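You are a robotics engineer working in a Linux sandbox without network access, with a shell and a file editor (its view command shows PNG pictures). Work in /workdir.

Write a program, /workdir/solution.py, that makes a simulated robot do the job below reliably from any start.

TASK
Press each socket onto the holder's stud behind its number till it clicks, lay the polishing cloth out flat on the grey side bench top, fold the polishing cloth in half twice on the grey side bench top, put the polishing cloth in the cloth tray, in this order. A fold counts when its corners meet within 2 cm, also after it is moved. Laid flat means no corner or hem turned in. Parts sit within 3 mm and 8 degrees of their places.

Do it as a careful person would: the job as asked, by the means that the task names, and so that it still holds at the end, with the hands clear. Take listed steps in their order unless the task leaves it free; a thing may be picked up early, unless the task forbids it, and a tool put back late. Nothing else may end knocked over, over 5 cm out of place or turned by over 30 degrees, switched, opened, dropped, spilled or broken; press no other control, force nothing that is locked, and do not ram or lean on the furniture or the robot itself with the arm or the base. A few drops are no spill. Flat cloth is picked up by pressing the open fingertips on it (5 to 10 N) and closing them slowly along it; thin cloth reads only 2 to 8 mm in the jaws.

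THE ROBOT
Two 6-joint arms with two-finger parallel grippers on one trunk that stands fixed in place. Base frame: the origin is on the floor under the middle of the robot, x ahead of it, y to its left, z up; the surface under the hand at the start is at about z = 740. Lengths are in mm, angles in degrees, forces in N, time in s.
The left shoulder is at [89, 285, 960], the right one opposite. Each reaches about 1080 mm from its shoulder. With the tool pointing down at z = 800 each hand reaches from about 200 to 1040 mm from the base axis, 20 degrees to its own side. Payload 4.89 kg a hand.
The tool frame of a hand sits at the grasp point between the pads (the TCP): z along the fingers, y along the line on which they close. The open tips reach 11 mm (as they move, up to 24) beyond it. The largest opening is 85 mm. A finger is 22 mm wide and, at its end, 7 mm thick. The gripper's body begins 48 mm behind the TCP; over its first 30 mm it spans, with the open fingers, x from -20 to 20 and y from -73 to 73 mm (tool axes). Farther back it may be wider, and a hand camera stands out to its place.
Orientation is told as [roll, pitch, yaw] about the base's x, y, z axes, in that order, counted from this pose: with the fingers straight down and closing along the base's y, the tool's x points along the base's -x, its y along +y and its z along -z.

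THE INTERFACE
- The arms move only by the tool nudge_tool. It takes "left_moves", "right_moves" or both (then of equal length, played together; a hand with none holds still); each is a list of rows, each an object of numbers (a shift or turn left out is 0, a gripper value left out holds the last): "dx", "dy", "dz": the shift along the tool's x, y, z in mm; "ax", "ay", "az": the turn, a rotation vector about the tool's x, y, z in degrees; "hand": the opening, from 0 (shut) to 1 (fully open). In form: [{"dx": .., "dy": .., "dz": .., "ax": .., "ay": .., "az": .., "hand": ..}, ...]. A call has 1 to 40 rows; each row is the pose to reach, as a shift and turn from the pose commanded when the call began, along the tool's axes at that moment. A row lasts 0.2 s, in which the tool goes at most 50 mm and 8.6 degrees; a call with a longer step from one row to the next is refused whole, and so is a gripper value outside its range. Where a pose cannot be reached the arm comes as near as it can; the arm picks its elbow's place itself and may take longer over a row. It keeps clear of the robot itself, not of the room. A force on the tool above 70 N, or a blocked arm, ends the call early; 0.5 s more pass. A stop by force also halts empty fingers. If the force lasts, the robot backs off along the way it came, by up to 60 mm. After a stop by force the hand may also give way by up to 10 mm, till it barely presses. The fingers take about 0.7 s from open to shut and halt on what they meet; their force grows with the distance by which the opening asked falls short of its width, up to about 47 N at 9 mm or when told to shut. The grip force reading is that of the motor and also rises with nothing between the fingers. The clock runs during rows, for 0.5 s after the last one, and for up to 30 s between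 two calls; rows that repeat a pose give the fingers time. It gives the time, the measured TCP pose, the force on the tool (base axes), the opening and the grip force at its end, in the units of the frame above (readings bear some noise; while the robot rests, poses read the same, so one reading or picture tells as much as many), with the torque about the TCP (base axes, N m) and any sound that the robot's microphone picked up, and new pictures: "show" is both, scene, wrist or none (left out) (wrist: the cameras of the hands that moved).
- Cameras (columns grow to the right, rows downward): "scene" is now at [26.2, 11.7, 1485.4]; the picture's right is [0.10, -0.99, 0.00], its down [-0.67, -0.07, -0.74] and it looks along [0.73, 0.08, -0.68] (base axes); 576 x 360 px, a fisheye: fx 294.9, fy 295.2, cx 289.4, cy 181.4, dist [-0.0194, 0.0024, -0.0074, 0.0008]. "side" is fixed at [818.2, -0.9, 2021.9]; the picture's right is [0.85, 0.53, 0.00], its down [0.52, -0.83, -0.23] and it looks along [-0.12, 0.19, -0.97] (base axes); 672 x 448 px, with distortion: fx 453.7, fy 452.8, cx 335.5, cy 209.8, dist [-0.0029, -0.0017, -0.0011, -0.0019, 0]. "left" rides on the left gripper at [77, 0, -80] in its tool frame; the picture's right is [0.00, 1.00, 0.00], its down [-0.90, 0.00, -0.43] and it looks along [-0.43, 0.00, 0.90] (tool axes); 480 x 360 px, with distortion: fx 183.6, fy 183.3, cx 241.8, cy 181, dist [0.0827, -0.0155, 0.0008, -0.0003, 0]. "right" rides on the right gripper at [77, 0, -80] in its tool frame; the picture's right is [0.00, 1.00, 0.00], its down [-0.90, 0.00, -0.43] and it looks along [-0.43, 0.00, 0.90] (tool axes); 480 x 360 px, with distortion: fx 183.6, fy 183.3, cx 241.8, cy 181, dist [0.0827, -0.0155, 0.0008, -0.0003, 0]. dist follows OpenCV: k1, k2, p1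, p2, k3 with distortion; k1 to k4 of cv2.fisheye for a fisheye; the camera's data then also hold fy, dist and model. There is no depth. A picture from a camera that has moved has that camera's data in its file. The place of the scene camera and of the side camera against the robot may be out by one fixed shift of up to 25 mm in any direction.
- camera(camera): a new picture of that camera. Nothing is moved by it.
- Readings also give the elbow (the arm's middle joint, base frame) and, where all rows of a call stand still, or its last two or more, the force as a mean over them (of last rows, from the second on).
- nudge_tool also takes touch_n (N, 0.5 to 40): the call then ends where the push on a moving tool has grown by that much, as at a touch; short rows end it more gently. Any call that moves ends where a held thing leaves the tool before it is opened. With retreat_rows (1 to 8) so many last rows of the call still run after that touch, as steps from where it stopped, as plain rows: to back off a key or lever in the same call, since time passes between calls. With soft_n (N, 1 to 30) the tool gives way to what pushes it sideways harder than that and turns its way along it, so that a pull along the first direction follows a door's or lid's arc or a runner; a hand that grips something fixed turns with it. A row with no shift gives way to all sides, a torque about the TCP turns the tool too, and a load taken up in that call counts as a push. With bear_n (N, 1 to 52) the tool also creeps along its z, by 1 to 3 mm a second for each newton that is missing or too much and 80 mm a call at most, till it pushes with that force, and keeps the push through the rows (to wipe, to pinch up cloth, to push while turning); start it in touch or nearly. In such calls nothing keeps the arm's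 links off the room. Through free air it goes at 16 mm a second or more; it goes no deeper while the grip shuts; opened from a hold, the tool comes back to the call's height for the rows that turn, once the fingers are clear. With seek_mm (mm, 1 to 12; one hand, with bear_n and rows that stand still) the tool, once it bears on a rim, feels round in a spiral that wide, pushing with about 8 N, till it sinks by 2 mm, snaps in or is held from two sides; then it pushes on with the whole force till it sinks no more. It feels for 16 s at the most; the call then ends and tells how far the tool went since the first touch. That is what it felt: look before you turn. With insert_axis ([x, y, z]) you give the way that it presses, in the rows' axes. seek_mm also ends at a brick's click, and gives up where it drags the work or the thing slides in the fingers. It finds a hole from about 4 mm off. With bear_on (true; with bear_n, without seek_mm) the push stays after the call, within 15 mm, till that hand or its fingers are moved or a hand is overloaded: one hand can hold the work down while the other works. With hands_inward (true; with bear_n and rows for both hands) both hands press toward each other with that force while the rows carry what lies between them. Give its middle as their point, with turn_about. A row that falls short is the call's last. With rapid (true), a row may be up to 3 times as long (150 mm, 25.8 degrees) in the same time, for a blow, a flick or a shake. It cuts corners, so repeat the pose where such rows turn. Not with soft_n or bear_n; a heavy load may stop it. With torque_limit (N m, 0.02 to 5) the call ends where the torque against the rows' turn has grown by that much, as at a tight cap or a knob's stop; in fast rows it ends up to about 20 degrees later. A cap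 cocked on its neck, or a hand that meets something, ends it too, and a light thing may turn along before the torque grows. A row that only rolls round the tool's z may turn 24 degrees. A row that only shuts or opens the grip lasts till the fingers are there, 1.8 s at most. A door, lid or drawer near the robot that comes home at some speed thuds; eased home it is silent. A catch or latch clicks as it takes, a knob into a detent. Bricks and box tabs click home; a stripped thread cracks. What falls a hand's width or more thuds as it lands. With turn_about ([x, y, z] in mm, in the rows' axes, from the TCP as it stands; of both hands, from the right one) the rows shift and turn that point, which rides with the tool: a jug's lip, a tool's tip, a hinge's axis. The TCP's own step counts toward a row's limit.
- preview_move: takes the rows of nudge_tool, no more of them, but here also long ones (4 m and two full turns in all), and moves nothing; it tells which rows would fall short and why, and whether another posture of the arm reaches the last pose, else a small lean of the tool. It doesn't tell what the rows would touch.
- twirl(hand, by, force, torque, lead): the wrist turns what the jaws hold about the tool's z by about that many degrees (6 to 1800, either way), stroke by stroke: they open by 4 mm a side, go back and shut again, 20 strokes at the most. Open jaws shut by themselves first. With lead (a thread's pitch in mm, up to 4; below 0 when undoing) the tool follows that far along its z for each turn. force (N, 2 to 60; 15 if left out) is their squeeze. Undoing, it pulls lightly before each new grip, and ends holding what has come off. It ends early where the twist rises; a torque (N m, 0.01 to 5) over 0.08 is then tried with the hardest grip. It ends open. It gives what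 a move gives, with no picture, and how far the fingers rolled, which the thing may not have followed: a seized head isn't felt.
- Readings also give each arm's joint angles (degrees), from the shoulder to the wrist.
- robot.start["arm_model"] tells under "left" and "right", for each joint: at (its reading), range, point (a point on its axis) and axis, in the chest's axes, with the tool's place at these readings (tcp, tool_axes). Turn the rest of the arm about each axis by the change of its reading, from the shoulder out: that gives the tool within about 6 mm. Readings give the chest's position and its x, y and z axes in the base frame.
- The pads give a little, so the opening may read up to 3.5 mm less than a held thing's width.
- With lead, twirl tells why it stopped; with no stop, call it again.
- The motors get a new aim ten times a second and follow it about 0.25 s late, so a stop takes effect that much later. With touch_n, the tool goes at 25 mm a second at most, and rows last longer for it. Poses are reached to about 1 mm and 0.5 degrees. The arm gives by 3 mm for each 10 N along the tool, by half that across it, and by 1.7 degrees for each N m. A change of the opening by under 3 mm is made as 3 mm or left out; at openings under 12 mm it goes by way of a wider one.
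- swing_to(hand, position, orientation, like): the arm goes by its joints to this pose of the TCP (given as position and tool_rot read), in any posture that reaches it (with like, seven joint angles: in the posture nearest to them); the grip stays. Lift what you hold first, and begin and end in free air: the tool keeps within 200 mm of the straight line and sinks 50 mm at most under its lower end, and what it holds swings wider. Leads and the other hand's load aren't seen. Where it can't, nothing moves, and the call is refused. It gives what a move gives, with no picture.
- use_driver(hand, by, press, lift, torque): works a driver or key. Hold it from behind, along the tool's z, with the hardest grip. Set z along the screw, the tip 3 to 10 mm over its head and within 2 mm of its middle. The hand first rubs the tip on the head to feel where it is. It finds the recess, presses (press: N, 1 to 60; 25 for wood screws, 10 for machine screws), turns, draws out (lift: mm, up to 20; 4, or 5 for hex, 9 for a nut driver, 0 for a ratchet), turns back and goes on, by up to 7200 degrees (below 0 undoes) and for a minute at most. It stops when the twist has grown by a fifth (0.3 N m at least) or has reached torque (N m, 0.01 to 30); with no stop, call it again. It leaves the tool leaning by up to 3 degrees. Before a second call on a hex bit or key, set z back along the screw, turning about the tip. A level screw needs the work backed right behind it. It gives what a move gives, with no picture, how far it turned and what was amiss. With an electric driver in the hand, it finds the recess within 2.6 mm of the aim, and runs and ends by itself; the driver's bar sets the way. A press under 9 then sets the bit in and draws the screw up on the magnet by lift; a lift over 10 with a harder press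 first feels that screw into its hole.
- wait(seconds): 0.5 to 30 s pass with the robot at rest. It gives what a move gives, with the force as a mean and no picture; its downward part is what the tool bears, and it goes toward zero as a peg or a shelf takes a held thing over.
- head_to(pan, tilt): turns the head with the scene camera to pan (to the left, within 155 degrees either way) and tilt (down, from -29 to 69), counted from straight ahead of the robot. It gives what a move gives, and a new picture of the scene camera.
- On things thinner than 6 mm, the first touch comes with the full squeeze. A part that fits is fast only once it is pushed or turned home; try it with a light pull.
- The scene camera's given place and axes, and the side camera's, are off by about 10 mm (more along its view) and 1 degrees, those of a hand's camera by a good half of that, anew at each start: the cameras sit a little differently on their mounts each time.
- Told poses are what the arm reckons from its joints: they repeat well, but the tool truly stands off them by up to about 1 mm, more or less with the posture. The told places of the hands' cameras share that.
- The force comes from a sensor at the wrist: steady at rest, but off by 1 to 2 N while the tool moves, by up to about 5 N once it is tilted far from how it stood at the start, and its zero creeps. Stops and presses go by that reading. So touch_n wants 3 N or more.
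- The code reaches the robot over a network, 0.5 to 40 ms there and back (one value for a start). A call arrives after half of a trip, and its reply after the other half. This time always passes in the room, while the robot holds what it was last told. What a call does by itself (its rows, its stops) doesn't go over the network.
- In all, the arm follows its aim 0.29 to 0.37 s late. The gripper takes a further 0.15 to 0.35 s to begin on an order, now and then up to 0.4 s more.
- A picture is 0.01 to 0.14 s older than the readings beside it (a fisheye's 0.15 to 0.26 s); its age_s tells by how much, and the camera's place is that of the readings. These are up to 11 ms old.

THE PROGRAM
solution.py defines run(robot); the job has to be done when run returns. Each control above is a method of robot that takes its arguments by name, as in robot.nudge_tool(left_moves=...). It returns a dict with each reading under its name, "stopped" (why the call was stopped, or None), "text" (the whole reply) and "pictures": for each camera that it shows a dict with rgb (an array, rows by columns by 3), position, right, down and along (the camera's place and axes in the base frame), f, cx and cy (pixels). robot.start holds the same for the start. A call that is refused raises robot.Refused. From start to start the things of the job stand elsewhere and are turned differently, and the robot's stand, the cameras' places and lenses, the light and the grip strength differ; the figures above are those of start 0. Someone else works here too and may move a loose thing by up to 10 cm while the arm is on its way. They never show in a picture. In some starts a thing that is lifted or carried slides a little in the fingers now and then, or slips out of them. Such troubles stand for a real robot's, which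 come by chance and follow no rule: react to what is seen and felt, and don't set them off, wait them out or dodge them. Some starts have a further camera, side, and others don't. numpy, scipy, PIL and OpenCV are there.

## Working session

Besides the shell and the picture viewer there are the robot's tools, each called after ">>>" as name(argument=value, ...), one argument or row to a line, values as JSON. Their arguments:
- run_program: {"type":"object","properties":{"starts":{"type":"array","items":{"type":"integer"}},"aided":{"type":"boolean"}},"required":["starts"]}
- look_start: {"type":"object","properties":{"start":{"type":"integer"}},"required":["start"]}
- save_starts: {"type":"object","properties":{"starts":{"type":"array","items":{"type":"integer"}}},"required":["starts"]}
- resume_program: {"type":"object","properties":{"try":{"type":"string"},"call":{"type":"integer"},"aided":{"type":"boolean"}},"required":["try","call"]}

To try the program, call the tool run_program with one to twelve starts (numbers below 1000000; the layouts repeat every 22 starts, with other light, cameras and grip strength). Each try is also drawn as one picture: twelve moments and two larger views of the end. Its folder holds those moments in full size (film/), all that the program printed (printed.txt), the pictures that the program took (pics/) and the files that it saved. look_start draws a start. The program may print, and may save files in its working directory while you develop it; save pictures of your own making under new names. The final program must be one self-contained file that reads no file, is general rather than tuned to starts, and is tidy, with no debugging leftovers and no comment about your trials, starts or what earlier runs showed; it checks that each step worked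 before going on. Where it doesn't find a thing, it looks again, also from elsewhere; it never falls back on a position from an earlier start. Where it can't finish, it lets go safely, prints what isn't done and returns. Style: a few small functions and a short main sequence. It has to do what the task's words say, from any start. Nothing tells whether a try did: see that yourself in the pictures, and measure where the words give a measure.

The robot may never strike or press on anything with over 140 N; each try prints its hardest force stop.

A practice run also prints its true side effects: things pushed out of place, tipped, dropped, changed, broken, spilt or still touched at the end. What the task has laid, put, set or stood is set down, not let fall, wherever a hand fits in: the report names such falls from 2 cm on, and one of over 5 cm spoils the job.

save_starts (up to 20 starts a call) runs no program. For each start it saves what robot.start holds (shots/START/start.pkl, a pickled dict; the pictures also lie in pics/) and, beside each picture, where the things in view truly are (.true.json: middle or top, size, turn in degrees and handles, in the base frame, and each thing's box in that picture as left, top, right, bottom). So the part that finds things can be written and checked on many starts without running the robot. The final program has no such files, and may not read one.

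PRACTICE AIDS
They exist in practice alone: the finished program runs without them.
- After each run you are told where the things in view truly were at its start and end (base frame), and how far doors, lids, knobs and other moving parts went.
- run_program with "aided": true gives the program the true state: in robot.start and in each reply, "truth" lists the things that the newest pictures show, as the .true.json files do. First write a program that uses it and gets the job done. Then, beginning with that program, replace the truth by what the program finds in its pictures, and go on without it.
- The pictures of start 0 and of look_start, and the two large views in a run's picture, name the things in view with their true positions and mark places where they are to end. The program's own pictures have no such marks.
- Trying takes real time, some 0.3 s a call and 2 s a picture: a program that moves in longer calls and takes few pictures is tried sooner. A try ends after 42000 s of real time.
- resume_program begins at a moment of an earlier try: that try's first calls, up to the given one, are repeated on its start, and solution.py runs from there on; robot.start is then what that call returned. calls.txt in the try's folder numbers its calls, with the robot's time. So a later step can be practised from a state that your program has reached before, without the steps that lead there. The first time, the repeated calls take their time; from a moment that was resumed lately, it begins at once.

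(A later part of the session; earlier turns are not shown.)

```bash
cd /workdir && cat src/h_spread.py; cat dev.py xc.py solution.py lg.py cl.py
```

```text
# ---------------------------------------------------------------- spreading the cloth

def pinching(bench, grips, lean, height):
    """Poses above {hand: (spot, outward)} that close across the line between the spots, the outer finger a little lower."""
    yaw = bearing(grips["left"][0] - grips["right"][0]) - 90
    return {hand: tip_pose(hand, at(spot, bench.z + height),
                           leaned(tool(hand_yaw(hand, wrap(yaw)) + yaw), heading(yaw), math.copysign(lean, heading(yaw) @ outward)), 40)
            for hand, (spot, outward) in grips.items()}


def hand_yaw(hand, swing):
    """The yaw at which a hand closes along x and from which it can swing that far."""
    return -90 * SIDES[hand] if swing * SIDES[hand] > -45 else 90 * SIDES[hand]


def holds_on(bench, outline):
    """For each tip of the cloth: a spot to pinch with room for the fingers, the way it points, how like a corner it is (0 to 1)."""
    inner = outline.ring + 13 * np.array([across(unit(step)) for step in np.roll(outline.ring, -6, 0) - np.roll(outline.ring, 6, 0)])
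    inner = inner[bench.free(inner)]
    holds = []
    for place, angle, outward in outline.tips(widest=150) if len(inner) else []:
        wanted = place - 19 * outward
        spot = wanted if bench.free(wanted) else inner[np.linalg.norm(inner - wanted, axis=1).argmin()]
        holds.append((spot, outward, math.exp(-((angle - 92) / 35) ** 2 - math.dist(spot, wanted) / 20)))
    return holds


def choose_grips(arms, bench, outline, tried):
    """The two tips that look most like neighbouring corners, as {hand: (spot, outward)}. tried holds (spots, penalty) of earlier pairs."""
    holds = holds_on(bench, outline)
    nearest = min([spot[0] for spot, *_ in holds], default=0)
    def worth(pair):
        (left, _, one), (right, _, other) = pair
        over = math.dist(left, right) - (SIDE - 30)
        again = sum(penalty for olds, penalty in tried if max(min(math.dist(spot, old) for old in olds) for spot in (left, right)) < 45)
        return (one + other + 2 * math.exp(-(over / (25 if over > 0 else 90)) ** 2) + 0.6 * math.exp(-(min(left[0], right[0]) - nearest) / 40)
                - abs(wrap(bearing(left - right) - 90)) / 300 - again)
    pairs = [(left, right) for left, right in itertools.permutations(holds, 2) if left[0][1] > right[0][1] - 30 and math.dist(left[0], right[0]) > 110]
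    for pair in sorted(pairs, key=worth, reverse=True):
        grips = {hand: hold[:2] for hand, hold in zip(HANDS, pair)}
        low = pinching(bench, grips, 0, 0)
        if all(axes[2, 2] < -0.995 for _, axes, _ in low.values()) and arms.can([pinching(bench, grips, 3, 120), low]):
            dev.chosen(pair,worth(pair))
            return grips
    return None


def pinch(arms, above):
    """Presses the open fingertips on the cloth, closes them along it and lifts it a little. above gives the poses for a height.

    Unless every hand has it, lets go again."""
    hands = list(above(0))
    def raised(height, gap):
        return {hand: (arms.aim[hand][0] + height * UP, None, gap) for hand in hands}
    arms.go([above(120), above(45)], step=30)
    arms.go([above(5)], step=5, touch_n=8)
    arms.go([raised(0, 40)], hold=5, bear_n=8)
    arms.go([raised(0, gap) for gap in (31, 22, 13, 5)], bear_n=8)
    arms.go([raised(0, 0), raised(25, 0)], step=12)
    if holding(arms, hands):
        return True
    dev.log('MISSED',[arms.gap(h) for h in hands])
    arms.go([raised(-15, 0), raised(-15, 40), raised(90, 40)], step=25)
    return False


def lay_out(arms, bench, left, right):
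    """Lifts the pinched cloth till it hangs, draws it taut, and lays it out over the front edge. Gives where it was let go."""
    start, swing = (left + right) / 2, wrap(bearing(left - right) - 90)
    span, front = math.dist(left, right) - 4, bench.spot(-40)
    def poses(middle, height, span, yaw=0.0, gap=0.0):
        return {hand: tip_pose(hand, at(middle + SIDES[hand] * span / 2 * heading(yaw + 90), bench.z + height), tool(hand_yaw(hand, swing) + yaw), gap)
                for hand in HANDS}
    arms.go([poses(start + share * (bench.spot(60) - start), 130 + 230 * share, span, swing * (1 - share)) for share in np.linspace(0, 1, 6)], step=30, hold=1)
    arms.go([poses(bench.spot(60), 360, max(span, SIDE + 25))], step=3, touch_n=3)
    span = arms.pose("left")[0][1] - arms.pose("right")[0][1] - 6
    dev.log('SPAN',span,[arms.gap(h) for h in HANDS])
    arms.go([poses(front, height, span) for height in (330, 250)], step=25, hold=1)
    arms.go([poses(front + (x, 0), height, span) for x, height in ((90, 240), (280, 50), (362, 16))], step=20, hold=1)
    arms.go([poses(front + (377, 0), 18, span, 0, 30)], hold=1)
    arms.go([poses(front + (385, 0), 120, span, 0, 30)], step=25)
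    return [front + (362, side * span / 2) for side in (1, -1)]


def fetch(arms, bench, outline):
    """Pinches the cloth up with one hand and draws it out over the middle of the strip."""
    hand = "left" if outline.middle[1] > bench.spot(0)[1] else "right"
    points = Chart(outline.middle, 200, bench.z, 10).points.reshape(-1, 3)[:, :2]
    spot = max(points[points[:, 0] > bench.front + 15],
               key=lambda point: min(cv2.pointPolygonTest(outline.ring.astype(np.float32), point.tolist(), True), 40) - point[0] / 50)
    def pose(place, height, gap=40):
        return {hand: tip_pose(hand, at(place, bench.z + height), tool(), gap)}
    if pinch(arms, lambda height: pose(spot, height)):
        arms.go([pose(spot, 300, 0), pose(bench.spot(40), 300, 0), pose(bench.spot(100), 200, 0), pose(bench.spot(290), 25, 0)], step=25)
        arms.go([pose(bench.spot(290), height) for height in (25, 120)], step=25)


def lies_flat(bench, outline, slack):
    return (outline.area > 0.965 * SIDE ** 2 and max(outline.flaws()) < slack and np.abs(outline.sides() - SIDE).max() < 15
            and outline.ring[:, 0].min() > bench.front)


def spread(arms, bench):
    """Lays the cloth out again and again, each time by its likeliest two corners, till it lies flat. Gives its outline."""
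    tried, misses = [], 0
    for count in range(12):
        outline = look_at_cloth(arms, bench)
        if lies_flat(bench, outline, 7 + count / 4):
            return outline
        grips = choose_grips(arms, bench, outline, tried)
        if grips is None:
            fetch(arms, bench, outline)
            continue
        spots, lean = [spot for spot, _ in grips.values()], (3, 6, 1)[misses % 3]
        if pinch(arms, lambda height: pinching(bench, grips, lean, height)):
            tried, misses = [(lay_out(arms, bench, *spots), 2.0)], 0
        else:
            tried, misses = tried + [(spots, 0.5)], misses + 1
    raise Trouble("the cloth could not be laid out flat")
import os,re,time,pickle,glob,json,sys,traceback
import numpy as np, cv2
def load(ns,parts='*'):
    for f in sorted(glob.glob('/workdir/src/*.py')):
        exec(compile(open(f).read(),f,'exec'),ns)
def start_no(): return int(re.search(r'start(\d+)',os.getcwd()).group(1))
LOG=None
def log(*a):
    global LOG
    if LOG is None: LOG=open('log.txt','a',buffering=1)
    print(*[np.round(x,1).tolist() if isinstance(x,(np.ndarray,float)) else x for x in a],file=LOG)
KNOWN=re.compile(r"^(time|(left|right)_(position|tool_rot|contact_force|moment|finger_gap|grasp_force|joint angles|elbow)|chest|head pan|(left|right) joints allow|taken|(left|right)_mean force)")
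class Spy:
    def __init__(s,robot): globals()['SPY']=s; s.r=robot; s.start=robot.start; s.Refused=robot.Refused; s.n=0; s.truth=robot.start.get('truth'); s.pics=[]
    def __getattr__(s,name):
        def call(**kw):
            t=time.time(); r=getattr(s.r,name)(**kw); s.n+=1
            if name=='preview_move': log(f'#{s.n} preview',r['text'][:150]); return r
            who=[f.name for f in traceback.extract_stack()[:-1] if '/src/' in f.filename and f.name not in('go','move')][-1:]
            line=f"#{s.n} {name[:6]} {''.join(who)} t={r.get('time')} ({time.time()-t:.0f}s)"
            for h in ('left','right'):
                if h+'_moves' in kw:
                    line+=f" {h[0].upper()}{np.round(r[h+'_position'],1).tolist()} r{np.round(r[h+'_tool_rot']).astype(int).tolist()} F{r[h+'_contact_force']} g{r[h+'_finger_gap']}/{r[h+'_grasp_force']:.0f}".replace(', ',',')
            line+=''.join(f' {k}={v}' for k,v in kw.items() if not k.endswith('moves'))
            line+=' '+' | '.join(l[:230] for l in r['text'].split('\n') if l and not KNOWN.match(l))
            log(line)
            if r.get('pictures'):
                s.truth=r.get('truth',s.truth)
                if s.truth:
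                    c=[t for t in s.truth if t['name']=='polishing cloth']
                    if c and getattr(s.r,'x',1) and s.__dict__.get('lastc')!=c[0]['own_corners']:
                        s.lastc=c[0]['own_corners']; log('    CLOTH',np.array(c[0]['own_corners']).astype(int).tolist(),str(c[0]['lies_open']),c[0]['top_z'])
                for c,p in r['pictures'].items():
                    pickle.dump(dict(p,truth=r.get('truth'),reading={k:v for k,v in r.items() if k not in('pictures','truth','text')}),open(f'p{s.n:03d}_{c}.pkl','wb'))
            return r
        return call
    def thing(s,name): return [t for t in s.truth if t['name']==name][0]
class AidedBench:
    def __init__(s,spy):
        b=np.array(spy.thing('grey side bench top')['top']); s.z=740.; s.front=b[0]-327.5; s.left=b[1]+150; s.right=b[1]-540
        s.spread=np.array([s.front+190,s.left-205])
def aided_tray(ns,arms,spy,bench):
    t=spy.thing('cloth tray inside'); c=np.array(t['top'][:2]); n=ns['heading'](-90+ns['wrap'](t['yaw']+90,90))
    R=ns['tool'](ns['wrap'](ns['bearing'](n)+90,180)); p=c+n*115; at=ns['at']; q=p+[0,bench.right+125-c[1]]
    arms.go([{'right':(at(p,860),R,35)},{'right':(at(p,783),R,35)}])
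    arms.move('right',gap=0,show='wrist')
    arms.move('right',at(q,784),step=20)
    arms.move('right',gap=35); arms.move('right',at(q,880))
def run_no(): return int(os.path.basename(os.getcwd())[:3])
def snap(spy,name='left'):
    return spy.camera(camera=name)
SPY=None
def cloth(o):
    pickle.dump(o.ring,open(f'o{SPY.n:03d}.ring','wb'))
    log('OUTLINE',SPY.n if SPY else '',f'area {o.area/335**2:.3f}',o.corners(),'sides',o.sides(),'flaws',np.array(o.flaws()))
    if SPY and SPY.truth:
        c=[t for t in SPY.truth if t['name']=='polishing cloth']
        if c:
            c=np.array(c[0]['own_corners']); log('CORNERS',[round(float(np.linalg.norm(c[i]-c[j]))) for i,j in ((0,1),(1,2),(2,3),(3,0),(0,2),(1,3))])

def chosen(pair,worth):
    c=np.array([t for t in SPY.truth if t['name']=='polishing cloth'][0]['own_corners'])[:,:2] if SPY.truth else np.zeros((4,2))
    log('CHOSEN',*[f"{np.round(p).tolist()} sq{q:.2f} c{np.linalg.norm(c-p,axis=1).argmin()}@{np.linalg.norm(c-p,axis=1).min():.0f}" for p,_,q in pair],f'worth {worth:.2f}')
def variant():
    return [(25,18,2),(35,22,3),(35,30,7),(42,22,2)][start_no()%4]
# cloth experiments (dev)
import dev
from dev import log
dev.load(globals())
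def begin(robot):
    spy=dev.Spy(robot); arms=Arms(spy)
    arms.move('right',[520,-420,1030],tool(),OPEN)
    holder=find_holder(arms,740); feel_plate(arms,holder); log('CAL',calibrate(arms,holder),str(np.round(arms.mount,3).tolist()),holder.z)
    bench=find_bench(arms,holder); log('BENCH',bench.z,bench.front,bench.left)
    return spy,arms,holder,bench

def cached(robot,run):
    import re,glob
    L=open(glob.glob('/workdir/runs/'+run)[0]+'/log.txt').read().split('\n')
    spy=dev.Spy(robot); arms=Arms(spy)
    g=lambda k:[l for l in L if l.startswith(k)][0]
    arms.mount=np.array(eval(re.search(r'\[.*\]',g('CAL')).group(0)))
    z,f,l=map(float,g('BENCH').split()[1:]); bench=Bench(z,f,l,float(g('STRIP').split()[1]))
    log(g('CAL')); log(g('BENCH')); log(g('STRIP'))
    return spy,arms,bench
import sys; sys.path.insert(0,'/workdir')
from xc import *
def run(robot):
    spy,arms,holder,bench=begin(robot); arms.halt_on_loss=False
    home=make_room(arms,bench); log('STRIP',bench.right,bench.left)
    o=spread(arms,bench); log('FLAT')
    o=fold(arms,bench,o)
    o=o and fold(arms,bench,turn_round(arms,bench,o))
    log('DONE',o and stow(arms,bench,o))
    shift_tray(arms,bench,home)
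import sys,re,glob
for d in sorted(glob.glob('runs/'+sys.argv[1]+'*')):
    print(d)
    for l in open(d+'/log.txt'):
        if len(sys.argv)>2 and not re.search(sys.argv[2],l): continue
        l=re.sub(r' ?\|? ?(left|right)_mean force: \[[^]]*\]|stops so far[^|]*|nudge_ | r\[[^]]*\]|show=\w+|; the commanded pose.*','',l.rstrip())
        print(l[:int(sys.argv[3]) if len(sys.argv)>3 else 200])
# cl.py RUN : rectified outline pictures of each look, one row per start
import sys,glob,pickle,re,cv2,numpy as np,os
import dev; dev.load(globals())
rows=[]; sc=float(sys.argv[2]) if len(sys.argv)>2 else 2.6
for d in sorted(glob.glob('runs/'+sys.argv[1]+'*'),key=lambda d:int(d.split('start')[1])):
    if len(sys.argv)>3 and d.split('start')[1] not in sys.argv[3:]: continue
    L=open(d+'/log.txt').read().split('\n'); front=float([l for l in L if l.startswith('BENCH')][0].split()[2]); ims=[]
    for k,l in enumerate(L):
        if not l.startswith('OUTLINE'): continue
        n=int(l.split()[1]); p=pickle.load(open(glob.glob(f'{d}/p{n:03d}_*.pkl')[0],'rb')); v=View(p)
        ch=Chart((front+180,0),(230,270),742,sc); im=np.nan_to_num(v.sample(ch.points)).astype(np.uint8)[::-1,::-1,::-1].copy()
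        P=lambda q:(int(im.shape[1]-1-ch.pixels(q)[0]),int(im.shape[0]-1-ch.pixels(q)[1]))
        c=[t for t in (p['truth'] or []) if t['name']=='polishing cloth']
        for i,q in enumerate(c[0]['own_corners'] if c else []): cv2.putText(im,str(i),tuple(np.add(P(q[:2]),(-3,4)).tolist()),0,0.35,(0,0,255),1)
        for m in L[k+1:]:
            if m.startswith('OUTLINE'): break
            if m.startswith('CHOSEN'):
                for q in re.findall(r'\[([-\d.]+), ([-\d.]+)\]',m): cv2.circle(im,P(np.array(q,float)),4,(255,0,0),1)
            if m.startswith(('MISSED','SPAN','TROUBLE')): cv2.putText(im,m[:26],(3,im.shape[0]-5),0,0.4,(0,255,0),1)
        cv2.putText(im,f"s{d.split('start')[1]} #{n} {l.split()[3]} {l.split('flaws')[1]}",(3,12),0,0.38,(0,255,0),1); ims.append(im)
    for r in range(0,len(ims),8): rows.append(ims[r:r+8])
w=max(map(len,rows)); cv2.imwrite('pics/a.png',np.vstack([np.hstack(r+[r[0]*0]*(w-len(r))) for r in rows]))
```

```bash
cd /workdir && python lg.py 039 'OUTLINE|CORNERS|FLAT|EXCESS|AIM|DONE|FACES|STOWED|BENCH' 190 | awk '/^runs/{print; f=0; prev=""; prev2=""; next} /^BENCH/{print;next} /^FLAT/{print prev2; print prev; f=1} f{print} {prev2=prev; prev=$0}'
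```

```text
runs/039_start10
BENCH 740.3 479.5 249.3
OUTLINE 102 area 0.997 [[502.3, 192.0], [505.5, -142.4], [840.4, -134.6], [837.2, 199.1]] sides [334.4, 335.0, 333.7, 335.0] flaws [2.0, 2.3]
CORNERS [329, 327, 333, 329, 471, 461]
FLAT
FACES [1.6, 1.6]
AIM [[687.0, 214.3], [687.0, -119.4]] 23.5 656.5 16.0 335.0 35 30 7
OUTLINE 119 area 0.504 [[527.9, 219.4], [524.6, -120.5], [692.9, -123.4], [692.0, 217.4]] sides [339.9, 168.4, 340.9, 164.1] flaws [4.2, 5.8]
CORNERS [330, 12, 334, 20, 342, 323]
EXCESS [5.6, 0.9, 7.2, -3.4] True
OUTLINE 126 area 0.505 [[498.5, 115.1], [497.9, -54.8], [838.2, -52.0], [839.3, 112.1]] sides [170.0, 340.3, 164.1, 340.7] flaws [4.9, 6.6]
CORNERS [329, 13, 334, 20, 341, 322]
FACES [3.2, 3.6]
AIM [[683.8, 122.9], [683.4, -41.2]] 32.5 644.1 9.4 340.5 35 30 7
OUTLINE 143 area 0.259 [[553.6, 142.5], [512.7, -24.1], [684.5, -54.7], [715.5, 116.5]] sides [171.5, 174.5, 173.9, 163.9] flaws [2.2, 6.6]
CORNERS [18, 11, 26, 24, 26, 16]
EXCESS [1.5, 4.3, 9.9, -6.4] True
FACES [5.6]
OUTLINE 160 area 0.227 [[562.9, -299.0], [635.4, -453.9], [765.5, -374.7], [715.8, -230.3]] sides [171.0, 152.3, 152.7, 167.7] flaws [2.3, 4.5]
CORNERS [12, 34, 26, 15, 40, 9]
STOWED [-14.1, 0.9] [-0.5, -22.3, -21.3, 3.7]
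DONE True
runs/039_start14
BENCH 740.9 480.0 248.6
OUTLINE 87 area 0.997 [[511.5, 185.9], [509.3, -150.8], [843.5, -155.0], [846.8, 176.5]] sides [336.7, 334.2, 331.4, 335.5] flaws [2.7, 3.8]
CORNERS [333, 330, 334, 331, 473, 467]
FLAT
FACES [8.0, 2.5]
AIM [[679.4, 177.2], [678.2, -154.2]] 32.0 639.8 1.9 334.8 35 30 7
OUTLINE 104 area 0.497 [[543.3, 191.4], [506.0, -144.3], [669.7, -161.2], [708.8, 174.5]] sides [337.7, 164.5, 338.0, 166.4] flaws [2.5, 5.5]
CORNERS [324, 20, 332, 13, 338, 319]
EXCESS [1.0, -2.6, 6.5, -1.4] True
OUTLINE 111 area 0.497 [[500.2, 89.2], [503.4, -75.5], [843.6, -74.6], [837.8, 91.2]] sides [164.8, 340.2, 165.9, 337.6] flaws [3.9, 7.0]
CORNERS [325, 20, 333, 13, 339, 319]
FACES [3.2, 2.5]
AIM [[686.1, 92.8], [688.6, -73.1]] 27.5 652.8 0.3 338.9 35 30 7
OUTLINE 128 area 0.251 [[517.1, 95.9], [522.7, -75.1], [688.0, -76.9], [685.0, 90.5]] sides [171.0, 165.4, 167.4, 168.0] flaws [2.6, 3.6]
CORNERS [18, 9, 18, 10, 21, 13]
EXCESS [6.3, -4.7, 1.5, -0.8] True
FACES [4.8]
OUTLINE 145 area 0.212 [[541.6, -260.5], [562.1, -400.5], [717.8, -415.3], [708.8, -259.0]] sides [141.5, 156.3, 156.6, 167.2] flaws [5.2, 6.0]
CORNERS [22, 24, 39, 20, 30, 37]
STOWED [-14.6, 8.5] [-29.5, -9.0, -10.9, -0.9]
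DONE True
runs/039_start16
BENCH 740.1 478.5 298.8
OUTLINE 102 area 0.989 [[504.5, 260.8], [508.5, -73.2], [840.5, -75.9], [840.7, 256.6]] sides [334.0, 332.0, 332.5, 336.2] flaws [1.1, 5.4]
CORNERS [325, 333, 319, 336, 469, 460]
FLAT
FACES [2.5, 5.9]
AIM [[682.6, 245.0], [678.5, -87.4]] 28.1 650.5 -6.2 334.1 25 18 2
OUTLINE 119 area 0.540 [[538.8, 253.1], [531.9, -88.7], [709.7, -91.1], [721.9, 243.5]] sides [341.8, 177.8, 334.8, 183.4] flaws [4.4, 7.8]
CORNERS [39, 331, 35, 326, 344, 317]
EXCESS [7.8, 11.8, 2.3, 15.3] True
DONE None
runs/039_start19
BENCH 739.8 428.2 248.3
OUTLINE 87 area 0.987 [[452.2, 186.7], [454.7, -145.3], [787.2, -136.5], [786.3, 196.1]] sides [332.0, 332.6, 332.6, 334.2] flaws [3.1, 5.1]
CORNERS [324, 335, 329, 332, 470, 463]
FLAT
FACES [2.3, 2.3]
AIM [[647.8, 200.3], [646.2, -132.3]] 10.6 634.5 2.1 333.4 42 22 2
OUTLINE 104 area 0.505 [[499.0, 203.0], [488.8, -137.2], [658.1, -132.8], [666.6, 199.8]] sides [340.3, 169.3, 332.7, 167.6] flaws [4.2, 4.3]
CORNERS [21, 326, 23, 334, 332, 329]
EXCESS [8.3, 3.0, 0.1, 0.5] True
OUTLINE 111 area 0.507 [[444.7, 112.8], [453.6, -57.7], [788.0, -50.1], [784.5, 117.5]] sides [170.7, 334.5, 167.6, 339.8] flaws [6.2, 5.8]
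CORNERS [20, 326, 24, 335, 333, 329]
FACES [3.9, 2.7]
AIM [[635.7, 112.7], [630.5, -54.9]] 28.2 602.9 -3.0 337.2 42 22 2
OUTLINE 128 area 0.255 [[468.2, 117.5], [462.8, -55.3], [629.8, -61.2], [632.8, 112.5]] sides [172.9, 167.1, 173.7, 164.7] flaws [2.5, 3.9]
CORNERS [20, 11, 30, 14, 27, 29]
EXCESS [2.2, -0.2, 6.0, -5.2] True
FACES [9.4]
OUTLINE 145 area 0.259 [[486.6, -282.7], [544.8, -446.4], [705.7, -385.1], [635.7, -220.4]] sides [173.7, 172.2, 178.9, 161.6] flaws [3.2, 6.3]
CORNERS [17, 10, 52, 61, 25, 58]
STOWED [-11.4, 2.4] [0.8, 5.1, 5.3, -3.0]
DONE True
runs/039_start3
BENCH 740.4 529.8 199.5
OUTLINE 104 area 0.999 [[559.1, 130.9], [561.7, -204.2], [894.9, -199.1], [896.1, 134.8]] sides [335.0, 333.3, 334.0, 337.1] flaws [2.6, 3.2]
CORNERS [329, 326, 333, 330, 467, 465]
FLAT
FACES [2.5, 1.5]
AIM [[737.7, 157.1], [733.9, -176.9]] 25.3 708.5 20.6 335.2 42 22 2
OUTLINE 121 area 0.502 [[575.9, 162.6], [578.1, -176.6], [742.8, -180.1], [741.6, 163.6]] sides [339.3, 164.7, 343.6, 165.7] flaws [2.7, 7.5]
CORNERS [327, 22, 335, 19, 343, 319]
EXCESS [4.2, -1.9, 9.7, -2.8] True
OUTLINE 128 area 0.453 [[587.8, 53.1], [587.8, -115.1], [891.9, -113.9], [890.8, 53.1]] sides [168.2, 304.1, 167.1, 303.1] flaws [0.9, 2.8]
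CORNERS [326, 22, 334, 20, 343, 318]
FACES [4.8, 4.5]
AIM [[687.9, 55.6], [688.9, -111.5]] 41.0 645.4 2.6 303.6 42 22 2
OUTLINE 145 area 0.226 [[546.2, 64.2], [540.3, -109.7], [687.9, -113.6], [695.3, 54.7]] sides [174.1, 147.7, 168.4, 149.4] flaws [2.6, 4.4]
CORNERS [31, 16, 78, 34, 46, 64]
EXCESS [5.8, -4.3, 1.4, -2.1] True
FACES [8.0]
OUTLINE 166 area 0.263 [[660.9, -313.1], [618.2, -478.4], [805.8, -506.8], [834.5, -355.8]] sides [170.7, 189.7, 153.7, 178.8] flaws [5.6, 5.0]
CORNERS [58, 55, 83, 13, 96, 45]
STOWED [-7.8, -7.6] [-3.4, 42.0, -14.7, 29.3]
DONE True
runs/039_start4
BENCH 739.9 528.7 249.3
OUTLINE 72 area 0.975 [[552.4, 159.3], [594.0, -170.7], [920.6, -139.7], [887.5, 185.2]] sides [332.6, 328.0, 326.6, 336.1] flaws [4.0, 3.7]
CORNERS [325, 328, 326, 333, 471, 457]
FLAT
FACES [2.0, 1.6]
AIM [[735.4, 182.2], [727.6, -144.2]] 25.3 704.2 2.4 332.1 25 18 2
OUTLINE 89 area 0.493 [[565.2, 186.0], [571.2, -153.5], [737.1, -148.7], [729.7, 180.4]] sides [339.5, 166.0, 329.2, 164.6] flaws [3.8, 3.1]
CORNERS [4, 328, 19, 332, 327, 333]
EXCESS [6.9, 2.0, 2.6, -3.4] True
OUTLINE 96 area 0.421 [[598.7, 98.2], [598.7, -61.5], [884.1, -70.3], [887.7, 97.0]] sides [159.7, 285.5, 167.4, 289.0] flaws [13.4, 6.6]
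CORNERS [4, 329, 20, 333, 328, 334]
FACES [2.3, 0.0]
DONE None
runs/039_start5
BENCH 740.5 579.4 297.2
OUTLINE 72 area 0.972 [[610.9, 210.9], [663.8, -116.8], [987.2, -77.3], [943.3, 249.1]] sides [332.0, 325.8, 329.4, 334.5] flaws [4.3, 4.6]
CORNERS [325, 331, 329, 325, 469, 457]
FLAT
FACES [2.0, 2.4]
AIM [[783.8, 237.7], [775.2, -91.5]] 26.0 750.5 0.7 330.2 35 22 3
OUTLINE 89 area 0.490 [[612.5, 238.1], [619.1, -100.2], [783.0, -92.8], [778.3, 236.2]] sides [338.4, 164.1, 329.0, 165.8] flaws [4.9, 3.9]
CORNERS [4, 330, 12, 327, 326, 331]
EXCESS [6.4, 1.2, -0.3, -1.5] True
OUTLINE 96 area 0.420 [[654.4, 153.3], [654.4, -10.6], [939.2, -10.5], [938.6, 156.5]] sides [163.9, 284.9, 167.0, 284.3] flaws [2.7, 2.7]
CORNERS [3, 331, 12, 329, 328, 332]
FACES [6.4, 0.8]
DONE None
runs/039_start9
BENCH 740.2 528.5 198.9
OUTLINE 87 area 0.974 [[566.1, 177.2], [545.4, -153.9], [877.6, -181.0], [892.3, 150.1]] sides [331.7, 333.3, 331.4, 327.4] flaws [3.0, 4.4]
CORNERS [330, 334, 329, 332, 474, 462]
FLAT
FACES [1.5, 1.5]
AIM [[736.3, 149.0], [742.2, -182.4]] 15.6 720.7 -0.5 330.3 35 22 3
OUTLINE 104 area 0.489 [[572.1, 152.8], [578.1, -185.7], [740.5, -184.9], [735.5, 150.8]] sides [338.6, 162.3, 335.8, 163.4] flaws [3.5, 4.0]
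CORNERS [330, 12, 330, 10, 337, 323]
EXCESS [6.8, -4.3, 4.4, -0.3] True
OUTLINE 111 area 0.406 [[602.0, 64.2], [602.0, -86.5], [883.5, -105.2], [890.3, 63.1]] sides [150.8, 282.2, 168.5, 288.3] flaws [10.4, 6.0]
CORNERS [330, 12, 330, 10, 336, 324]
FACES [3.2, 10.5]
AIM [[684.3, 49.3], [677.5, -119.0]] 28.8 649.1 -18.7 285.3 35 22 3
OUTLINE 128 area 0.210 [[542.8, 50.9], [540.2, -120.2], [677.8, -131.0], [672.8, 52.0]] sides [171.1, 138.0, 183.1, 130.0] flaws [2.0, 8.1]
CORNERS [87, 5, 62, 28, 90, 59]
EXCESS [20.3, -3.1, 14.7, -14.2] True
DONE None
```

```bash
cd /workdir && python cl.py 039 2.6 4 5 9 && python -c "
from PIL import Image; print(Image.open('/workdir/pics/a.png').size)"
```

```text
(1456, 531)
```

View /workdir/pics/a.png

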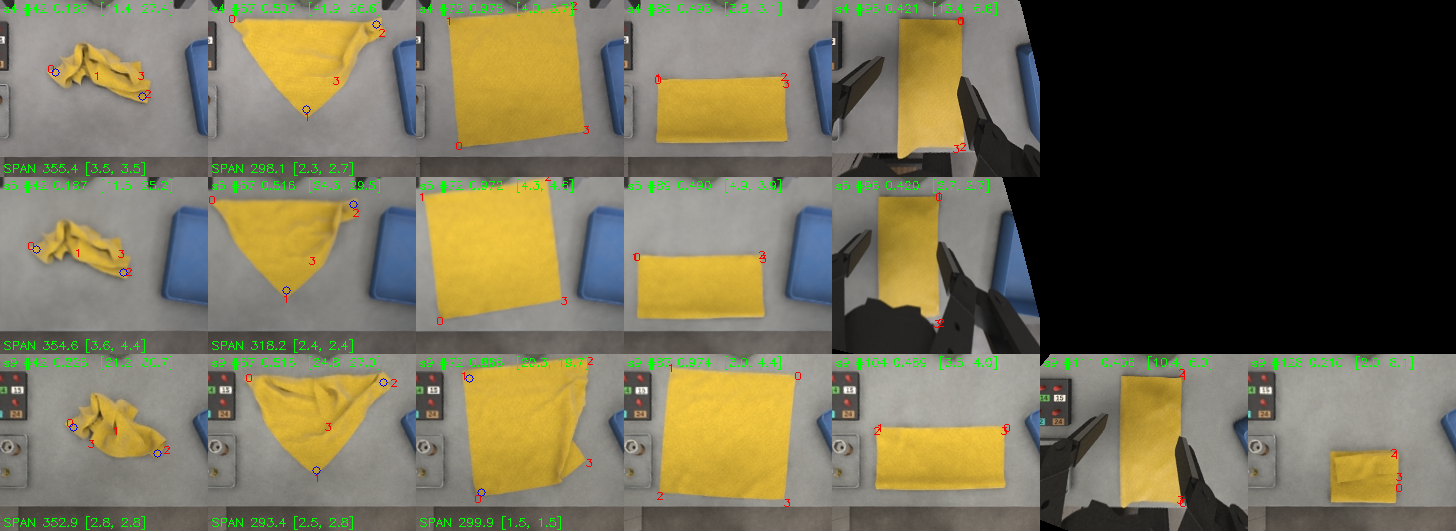

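```bash
cd /workdir && for s in 4 5 9 3; do grep -E -A9 '^EXCESS' runs/039_start$s/log.txt | head -12 | cut -c1-420; echo; done
```

```text
EXCESS [6.9, 2.0, 2.6, -3.4] True
#90 nudge_ slide t=183.6 (4s) L[648.5,158.3,772.9] r[0,0,-90] F[0.0,0.2,-0.5] g14.8/0 R[653.0,-126.4,772.9] r[0,0,90] F[0.1,0.1,0.3] g14.8/0 
#91 nudge_ slide t=185.4 (9s) L[648.4,158.5,766.3] r[0,0,-90] F[-0.4,0.5,6.0] g14.8/0 R[653.0,-126.5,767.4] r[0,0,90] F[-0.9,-0.2,4.9] g14.8/0 bear_n=5 
#92 nudge_ slide t=193.5 (61s) L[860.9,15.9,766.0] r[0,0,179] F[-1.0,2.3,4.0] g14.8/0 R[576.1,15.5,767.6] r[0,0,-1] F[0.9,-0.8,3.9] g14.8/0 bear_n=5 
#93 nudge_ slide t=194.9 (6s) L[860.4,15.9,869.1] r[0,0,179] F[-0.1,1.0,-0.7] g14.8/0 R[576.7,16.9,870.9] r[0,0,-1] F[0.0,0.0,-0.5] g14.8/0 
#94 nudge_ park t=197.2 (2s) R[618.4,-283.6,1006.9] r[0,0,30] F[0.2,0.3,0.0] g39.8/0 
#95 nudge_ look t=198.8 (2s) L[845.7,15.3,888.7] r[0,0,166] F[0.6,0.3,-0.2] g84.6/0 left hand out of reach, approached as far as the arm can: row 2 (row 2: joint 6 at its end (1 is at the shoulder); short by 4.0 mm and 3.0 degrees)
#96 camera look t=None (1s) camera=left 
    CLOTH [[883, -65, 749], [884, -69, 749], [555, -71, 745], [550, -52, 744]] 0.51 758.0
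OUTLINE 96 area 0.421 [[598.7, 98.2], [598.7, -61.5], [884.1, -70.3], [887.7, 97.0]] sides [159.7, 285.5, 167.4, 289.0] flaws [13.4, 6.6]

EXCESS [6.4, 1.2, -0.3, -1.5] True
#90 nudge_ slide t=197.7 (4s) L[696.2,211.7,773.2] r[0,0,-90] F[-0.7,-0.1,-0.3] g14.8/0 R[699.7,-71.4,774.1] r[0,0,90] F[1.1,-0.1,0.0] g14.8/0 
#91 nudge_ slide t=199.6 (14s) L[696.8,211.7,766.8] r[0,0,-90] F[-1.7,0.0,7.1] g14.8/0 R[699.9,-71.3,766.3] r[0,0,90] F[-0.8,0.0,6.8] g14.8/0 bear_n=5 
#92 nudge_ slide t=207.7 (84s) L[910.6,74.2,766.6] r[1,2,179] F[-0.4,2.1,5.4] g14.8/0 R[627.1,71.5,766.4] r[0,0,-1] F[0.7,-2.4,5.6] g14.8/0 bear_n=5 
#93 nudge_ slide t=209.2 (6s) L[909.5,72.2,870.8] r[1,3,179] F[-0.1,0.2,0.0] g14.8/0 R[627.5,72.8,872.0] r[0,0,-1] F[0.7,-0.2,-0.2] g14.8/0 
#94 nudge_ park t=211.5 (2s) R[668.9,-227.3,1008.6] r[0,0,30] F[0.4,0.1,-0.6] g40.0/0 
#95 nudge_ look t=213.3 (2s) L[900.0,71.0,882.9] r[1,4,171] F[0.2,0.1,0.2] g84.8/0 left hand out of reach, approached as far as the arm can: row 2 (row 2: joint 6 at its end (1 is at the shoulder); short by 12.0 mm and 7.0 degrees)
#96 camera look t=None (1s) camera=left 
    CLOTH [[936, -9, 747], [939, -8, 746], [608, -15, 741], [607, -3, 743]] 0.51 758.0
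OUTLINE 96 area 0.420 [[654.4, 153.3], [654.4, -10.6], [939.2, -10.5], [938.6, 156.5]] sides [163.9, 284.9, 167.0, 284.3] flaws [2.7, 2.7]

EXCESS [6.8, -4.3, 4.4, -0.3] True
#105 nudge_ slide t=228.2 (5s) L[653.0,126.6,772.9] r[0,0,-90] F[0.9,0.2,-0.1] g14.8/0 R[658.9,-160.2,774.2] r[0,0,90] F[0.1,0.3,0.7] g14.8/0 
#106 nudge_ slide t=230.1 (11s) L[653.3,126.6,766.8] r[0,0,-90] F[0.1,0.6,4.9] g14.8/0 R[659.3,-160.0,766.9] r[0,0,90] F[-0.9,0.3,5.7] g14.8/0 bear_n=5 
#107 nudge_ slide t=238.1 (69s) L[863.2,-15.3,766.8] r[0,0,179] F[-0.4,1.7,4.7] g14.8/0 R[574.8,-16.6,767.1] r[0,0,-1] F[-0.6,-1.1,4.8] g14.8/0 bear_n=5 
#108 nudge_ slide t=239.5 (6s) L[860.8,-15.3,870.4] r[2,3,179] F[0.0,0.0,-0.9] g14.8/0 R[575.0,-16.5,872.1] r[0,0,-1] F[0.3,0.5,-0.2] g14.8/0 
#109 nudge_ park t=241.8 (2s) R[619.5,-316.4,1008.3] r[0,0,30] F[-0.4,0.5,0.1] g39.5/0 
#110 nudge_ look t=243.6 (2s) L[842.9,-17.4,891.7] r[1,4,165] F[0.5,0.0,-0.9] g85.2/0 left hand out of reach, approached as far as the arm can: row 3 (row 3: joint 6 at its end (1 is at the shoulder); short by 13.0 mm and 9.0 degrees)
#111 camera look t=None (1s) camera=left 
    CLOTH [[551, -103, 741], [881, -106, 741], [887, -99, 748], [557, -95, 744]] 0.51 753.0
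OUTLINE 111 area 0.406 [[602.0, 64.2], [602.0, -86.5], [883.5, -105.2], [890.3, 63.1]] sides [150.8, 282.2, 168.5, 288.3] flaws [10.4, 6.0]
--
EXCESS [20.3, -3.1, 14.7, -14.2] True

EXCESS [4.2, -1.9, 9.7, -2.8] True
#122 nudge_ slide t=262.7 (4s) L[658.0,138.2,773.1] r[0,0,-90] F[-0.2,-0.3,1.0] g14.8/0 R[659.7,-153.9,773.3] r[0,0,90] F[-0.1,0.6,0.8] g14.8/0 
#123 nudge_ slide t=264.6 (10s) L[658.3,138.3,766.5] r[0,0,-90] F[-0.9,-0.2,6.1] g14.5/0 R[659.6,-153.7,768.2] r[0,0,90] F[-0.6,-0.2,0.6] g14.8/0 bear_n=5 
#124 nudge_ slide t=272.8 (54s) L[865.0,-29.4,766.5] r[1,2,180] F[-0.1,0.8,3.0] g14.8/0 R[574.9,-31.1,766.5] r[0,0,0] F[-0.4,-1.3,5.1] g14.8/0 bear_n=5 
#125 nudge_ slide t=274.3 (5s) L[863.2,-30.0,871.3] r[3,5,180] F[-0.1,-0.4,0.3] g14.8/0 R[573.6,-30.1,871.7] r[0,0,0] F[0.2,0.0,0.0] g14.8/0 
#126 nudge_ park t=276.6 (2s) R[619.7,-330.3,1007.3] r[0,0,30] F[-1.0,-0.1,0.2] g39.5/0 
#127 nudge_ look t=277.9 (2s) L[844.9,-31.5,894.2] r[2,5,164] F[0.3,0.0,-0.1] g85.2/0 left hand out of reach, approached as far as the arm can: row 3 (row 3: joint 6 at its end (1 is at the shoulder); short by 12.0 mm and 7.0 degrees)
#128 camera look t=None (1s) camera=left 
    CLOTH [[549, -97, 741], [875, -96, 759], [892, -109, 753], [558, -113, 750]] 0.53 759.0
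OUTLINE 128 area 0.453 [[587.8, 53.1], [587.8, -115.1], [891.9, -113.9], [890.8, 53.1]] sides [168.2, 304.1, 167.1, 303.1] flaws [0.9, 2.8]
--
EXCESS [5.8, -4.3, 1.4, -2.1] True
```

```bash
cd /workdir && for s in 3 4 5 9 10 14 19; do echo "== $s"; awk '/^FLAT/{f=1; print last} /CLOTH/{last=$0} f&&/CLOTH|AIM|FACES| fold | stow /{print}' runs/039_start$s/log.txt | sed -e 's/nudge_ //; s/ r\[[^]]*\]//g; s/ F\[[^]]*\]//g; s/show=wrist//' | cut -c1-170 | head -14; done
```

```text
== 3
    CLOTH [[562, -201, 752], [560, 128, 743], [886, 135, 758], [892, -198, 750]] 0.98 758.0
    CLOTH [[519, -198, 752], [525, 120, 740], [818, 160, 756], [847, -174, 750]] 0.99 757.0
FACES [2.5, 1.5]
#112 fold t=238.3 (20s) L[409.9,121.1,781.5] g2.5/39 R[409.6,-182.4,780.6] g1.5/43 
#113 fold t=242.2 (31s) L[591.3,121.9,876.8] g2.0/38 R[590.4,-182.2,877.1] g1.5/43 
    CLOTH [[590, -199, 865], [591, 121, 854], [718, 158, 756], [744, -175, 750]] 0.6 877.0
AIM [[737.7, 157.1], [733.9, -176.9]] 25.3 708.5 20.6 335.2 42 22 2
#116 fold t=247.3 (36s) L[723.8,142.2,776.9] g2.0/39 R[724.0,-161.7,777.2] g1.5/42  
    CLOTH [[716, -178, 769], [709, 141, 761], [737, 164, 754], [740, -170, 750]] 0.51 778.0
#117 fold t=249.1 (12s) L[723.7,142.4,779.9] g16.5/0 R[724.4,-161.6,780.4] g15.5/0 
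#118 fold t=253.1 (10s) L[709.3,141.9,891.0] g16.0/0 R[708.5,-161.5,891.0] g15.5/0 
    CLOTH [[725, -179, 741], [724, 147, 760], [737, 164, 754], [740, -171, 750]] 0.51 760.0
    CLOTH [[549, -97, 741], [875, -96, 759], [892, -109, 753], [558, -113, 750]] 0.53 759.0
    CLOTH [[528, -95, 731], [777, -90, 759], [794, -102, 754], [529, -109, 714]] 0.43 766.0
== 4
    CLOTH [[558, 157, 747], [882, 185, 758], [923, -140, 747], [599, -173, 741]] 0.99 758.0
    CLOTH [[513, 179, 760], [828, 180, 758], [840, -151, 747], [513, -150, 751]] 0.98 761.0
FACES [2.0, 1.6]
#80 fold t=160.6 (20s) L[409.2,167.3,780.8] g1.6/37 R[408.1,-133.7,780.8] g1.6/37 
#81 fold t=164.4 (34s) L[590.6,167.4,876.1] g1.6/37 R[589.1,-134.5,876.0] g1.6/37 
    CLOTH [[591, 179, 874], [724, 182, 758], [738, -146, 747], [588, -150, 868]] 0.58 876.0
AIM [[735.4, 182.2], [727.6, -144.2]] 25.3 704.2 2.4 332.1 25 18 2
#84 fold t=169.2 (35s) L[714.6,169.5,776.8] g1.6/37 R[713.4,-131.7,776.0] g1.6/36  
    CLOTH [[714, 181, 775], [727, 182, 757], [738, -146, 747], [710, -147, 769]] 0.5 777.0
#85 fold t=170.3 (8s) L[714.7,169.5,779.8] g15.6/0 R[713.5,-131.7,779.2] g15.6/0 
#86 fold t=174.1 (8s) L[705.2,169.5,890.9] g15.6/0 R[703.5,-132.8,890.0] g15.6/0 
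    CLOTH [[730, 181, 749], [734, 182, 749], [738, -146, 746], [720, -151, 744]] 0.5 758.0
    CLOTH [[883, -65, 749], [884, -69, 749], [555, -71, 745], [550, -52, 744]] 0.51 758.0
    CLOTH [[782, -46, 748], [786, -49, 748], [516, -69, 673], [524, -45, 668]] 0.41 755.0
== 5
    CLOTH [[615, 207, 753], [937, 253, 755], [991, -73, 746], [665, -114, 741]] 0.98 755.0
    CLOTH [[561, 234, 761], [876, 242, 755], [891, -91, 744], [563, -89, 756]] 0.98 763.0
FACES [2.0, 2.4]
#80 fold t=174.2 (23s) L[460.4,223.0,780.3] g2.0/12 R[458.7,-77.4,780.9] g2.0/39 
#81 fold t=178.1 (33s) L[641.1,222.5,876.6] g2.0/12 R[639.9,-77.9,876.3] g2.0/39 
    CLOTH [[641, 235, 879], [772, 240, 755], [785, -90, 744], [640, -89, 872]] 0.57 881.0
AIM [[783.8, 237.7], [775.2, -91.5]] 26.0 750.5 0.7 330.2 35 22 3
#84 fold t=183.1 (33s) L[764.8,222.3,779.3] g2.0/12 R[762.2,-77.7,779.5] g1.6/38  
    CLOTH [[766, 235, 782], [773, 240, 755], [785, -90, 744], [760, -89, 776]] 0.5 783.0
#85 fold t=184.2 (9s) L[764.8,222.5,782.3] g16.0/0 R[762.2,-77.4,782.7] g16.0/0 
#86 fold t=188.1 (10s) L[751.4,222.8,890.7] g16.0/0 R[749.8,-76.7,890.9] g15.6/0 
    CLOTH [[781, 236, 747], [780, 240, 746], [786, -90, 741], [774, -91, 743]] 0.5 757.0
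    CLOTH [[936, -9, 747], [939, -8, 746], [608, -15, 741], [607, -3, 743]] 0.51 758.0
    CLOTH [[839, -1, 746], [842, 0, 744], [583, -6, 674], [580, 10, 677]] 0.42 749.0
== 9
    CLOTH [[881, -182, 741], [902, 147, 741], [569, 175, 745], [550, -153, 741]] 0.99 746.0
    CLOTH [[844, -187, 741], [844, 145, 741], [515, 149, 750], [514, -175, 751]] 0.99 753.0
FACES [1.5, 1.5]
#95 fold t=204.8 (17s) L[408.2,133.3,780.9] g1.5/50 R[408.6,-167.2,780.1] g1.5/50 
#96 fold t=208.7 (36s) L[589.1,134.0,876.4] g1.5/50 R[589.1,-166.3,876.8] g1.5/50 
    CLOTH [[742, -184, 741], [742, 145, 741], [589, 150, 868], [589, -174, 869]] 0.6 870.0
AIM [[736.3, 149.0], [742.2, -182.4]] 15.6 720.7 -0.5 330.3 35 22 3
#99 fold t=213.8 (47s) L[733.8,133.4,778.2] g1.5/50 R[734.5,-166.3,779.8] g1.5/50  
    CLOTH [[744, -185, 741], [744, 145, 741], [729, 150, 772], [731, -174, 774]] 0.49 774.0
#100 fold t=214.8 (6s) L[733.8,133.6,781.2] g15.5/0 R[734.4,-166.2,782.6] g15.5/0 
#101 fold t=218.8 (9s) L[720.5,133.3,890.3] g15.5/0 R[720.3,-165.8,892.6] g15.5/0 
    CLOTH [[744, -185, 741], [744, 145, 741], [737, 152, 748], [738, -178, 744]] 0.49 754.0
    CLOTH [[551, -103, 741], [881, -106, 741], [887, -99, 748], [557, -95, 744]] 0.51 753.0
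    CLOTH [[531, -109, 682], [778, -113, 741], [780, -111, 746], [527, -100, 704]] 0.41 754.0
== 10
    CLOTH [[504, -142, 741], [503, 187, 756], [830, 198, 754], [833, -135, 754]] 1.0 758.0
    CLOTH [[469, -138, 745], [459, 192, 763], [779, 206, 752], [780, -128, 753]] 0.98 763.0
FACES [1.6, 1.6]
#110 fold t=247.9 (17s) L[358.7,183.6,781.2] g1.6/38 R[358.7,-120.8,780.6] g1.6/38 
#111 fold t=251.7 (30s) L[539.9,182.4,875.9] g1.6/38 R[539.1,-120.4,875.9] g1.6/38 
    CLOTH [[540, -137, 860], [542, 192, 879], [675, 214, 753], [691, -120, 753]] 0.6 879.0
AIM [[687.0, 214.3], [687.0, -119.4]] 23.5 656.5 16.0 335.0 35 30 7
#114 fold t=256.4 (35s) L[669.5,198.5,785.4] g1.6/38 R[668.5,-104.5,785.8] g1.6/37  
    CLOTH [[660, -122, 774], [672, 208, 788], [689, 217, 752], [689, -117, 753]] 0.5 788.0
#115 fold t=257.5 (7s) L[669.2,198.8,788.4] g15.6/0 R[668.6,-104.7,788.7] g15.6/0 
#116 fold t=261.1 (8s) L[656.5,198.8,889.8] g15.6/0 R[655.2,-104.7,890.3] g15.6/0 
    CLOTH [[672, -124, 745], [687, 206, 747], [692, 217, 747], [689, -117, 753]] 0.5 758.0
    CLOTH [[499, -35, 746], [828, -47, 747], [840, -51, 747], [506, -52, 753]] 0.53 758.0
    CLOTH [[461, -35, 760], [783, -33, 747], [795, -36, 747], [467, -55, 753]] 0.51 765.0
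== 14
    CLOTH [[512, 183, 741], [510, -150, 741], [840, -157, 752], [843, 177, 752]] 0.98 753.0
    CLOTH [[467, 175, 746], [476, -148, 739], [776, -164, 751], [777, 172, 752]] 0.95 752.0
FACES [8.0, 2.5]
#95 fold t=209.9 (21s) L[359.2,161.4,781.5] g7.6/32 R[359.3,-143.2,782.4] g2.5/20 
#96 fold t=213.8 (30s) L[540.3,161.5,877.4] g2.9/8 R[540.3,-143.6,878.0] g2.5/20 
    CLOTH [[540, 161, 867], [540, -149, 854], [674, -160, 750], [674, 174, 752]] 0.57 870.0
AIM [[679.4, 177.2], [678.2, -154.2]] 32.0 639.8 1.9 334.8 35 30 7
#99 fold t=218.4 (26s) L[651.9,164.1,787.1] g2.9/8 R[652.5,-141.9,788.4] g2.5/19  
    CLOTH [[646, 164, 779], [639, -147, 770], [674, -160, 750], [675, 174, 752]] 0.52 781.0
#100 fold t=220.2 (13s) L[652.6,163.9,790.2] g15.6/0 R[652.3,-141.9,791.2] g15.6/0 
#101 fold t=223.8 (16s) L[639.2,163.9,891.6] g15.6/0 R[638.7,-141.6,892.5] g15.6/0 
    CLOTH [[698, 174, 755], [662, -148, 762], [669, -163, 750], [708, 167, 751]] 0.51 762.0
    CLOTH [[840, -62, 755], [515, -66, 761], [501, -75, 750], [834, -73, 751]] 0.52 761.0
    CLOTH [[791, -61, 755], [467, -72, 758], [461, -72, 763], [785, -72, 750]] 0.52 763.0
== 19
    CLOTH [[777, 198, 760], [454, 189, 741], [457, -146, 741], [786, -134, 753]] 1.0 760.0
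    CLOTH [[717, 207, 758], [413, 190, 750], [417, -134, 749], [716, -126, 753]] 0.94 758.0
FACES [2.3, 2.3]
#95 fold t=202.2 (20s) L[332.7,182.1,778.8] g2.3/43 R[321.0,-117.6,779.4] g2.0/44 left hand out of reach, approached as far as the arm can: row 8 (row 8: the arm would me
#96 fold t=206.0 (30s) L[489.1,180.9,878.9] g2.3/44 R[489.4,-118.2,879.2] g2.0/44 
    CLOTH [[638, 200, 758], [489, 189, 872], [489, -135, 864], [635, -133, 753]] 0.57 873.0
AIM [[647.8, 200.3], [646.2, -132.3]] 10.6 634.5 2.1 333.4 42 22 2
#99 fold t=211.3 (39s) L[649.9,183.2,779.1] g2.3/44 R[650.2,-115.3,780.3] g2.0/44  
    CLOTH [[643, 201, 755], [646, 192, 775], [640, -132, 770], [635, -133, 753]] 0.47 775.0
#100 fold t=212.9 (11s) L[649.8,183.1,782.2] g16.4/0 R[650.1,-115.4,783.4] g16.0/0 
#101 fold t=216.7 (10s) L[634.5,183.0,892.7] g16.4/0 R[634.7,-116.7,894.1] g16.0/0 
    CLOTH [[650, 201, 741], [668, 195, 749], [662, -131, 751], [641, -133, 741]] 0.52 758.0
    CLOTH [[790, -32, 741], [784, -50, 748], [458, -58, 751], [455, -36, 741]] 0.52 758.0
    CLOTH [[739, -34, 741], [733, -52, 748], [411, -56, 756], [411, -28, 756]] 0.51 759.0
```

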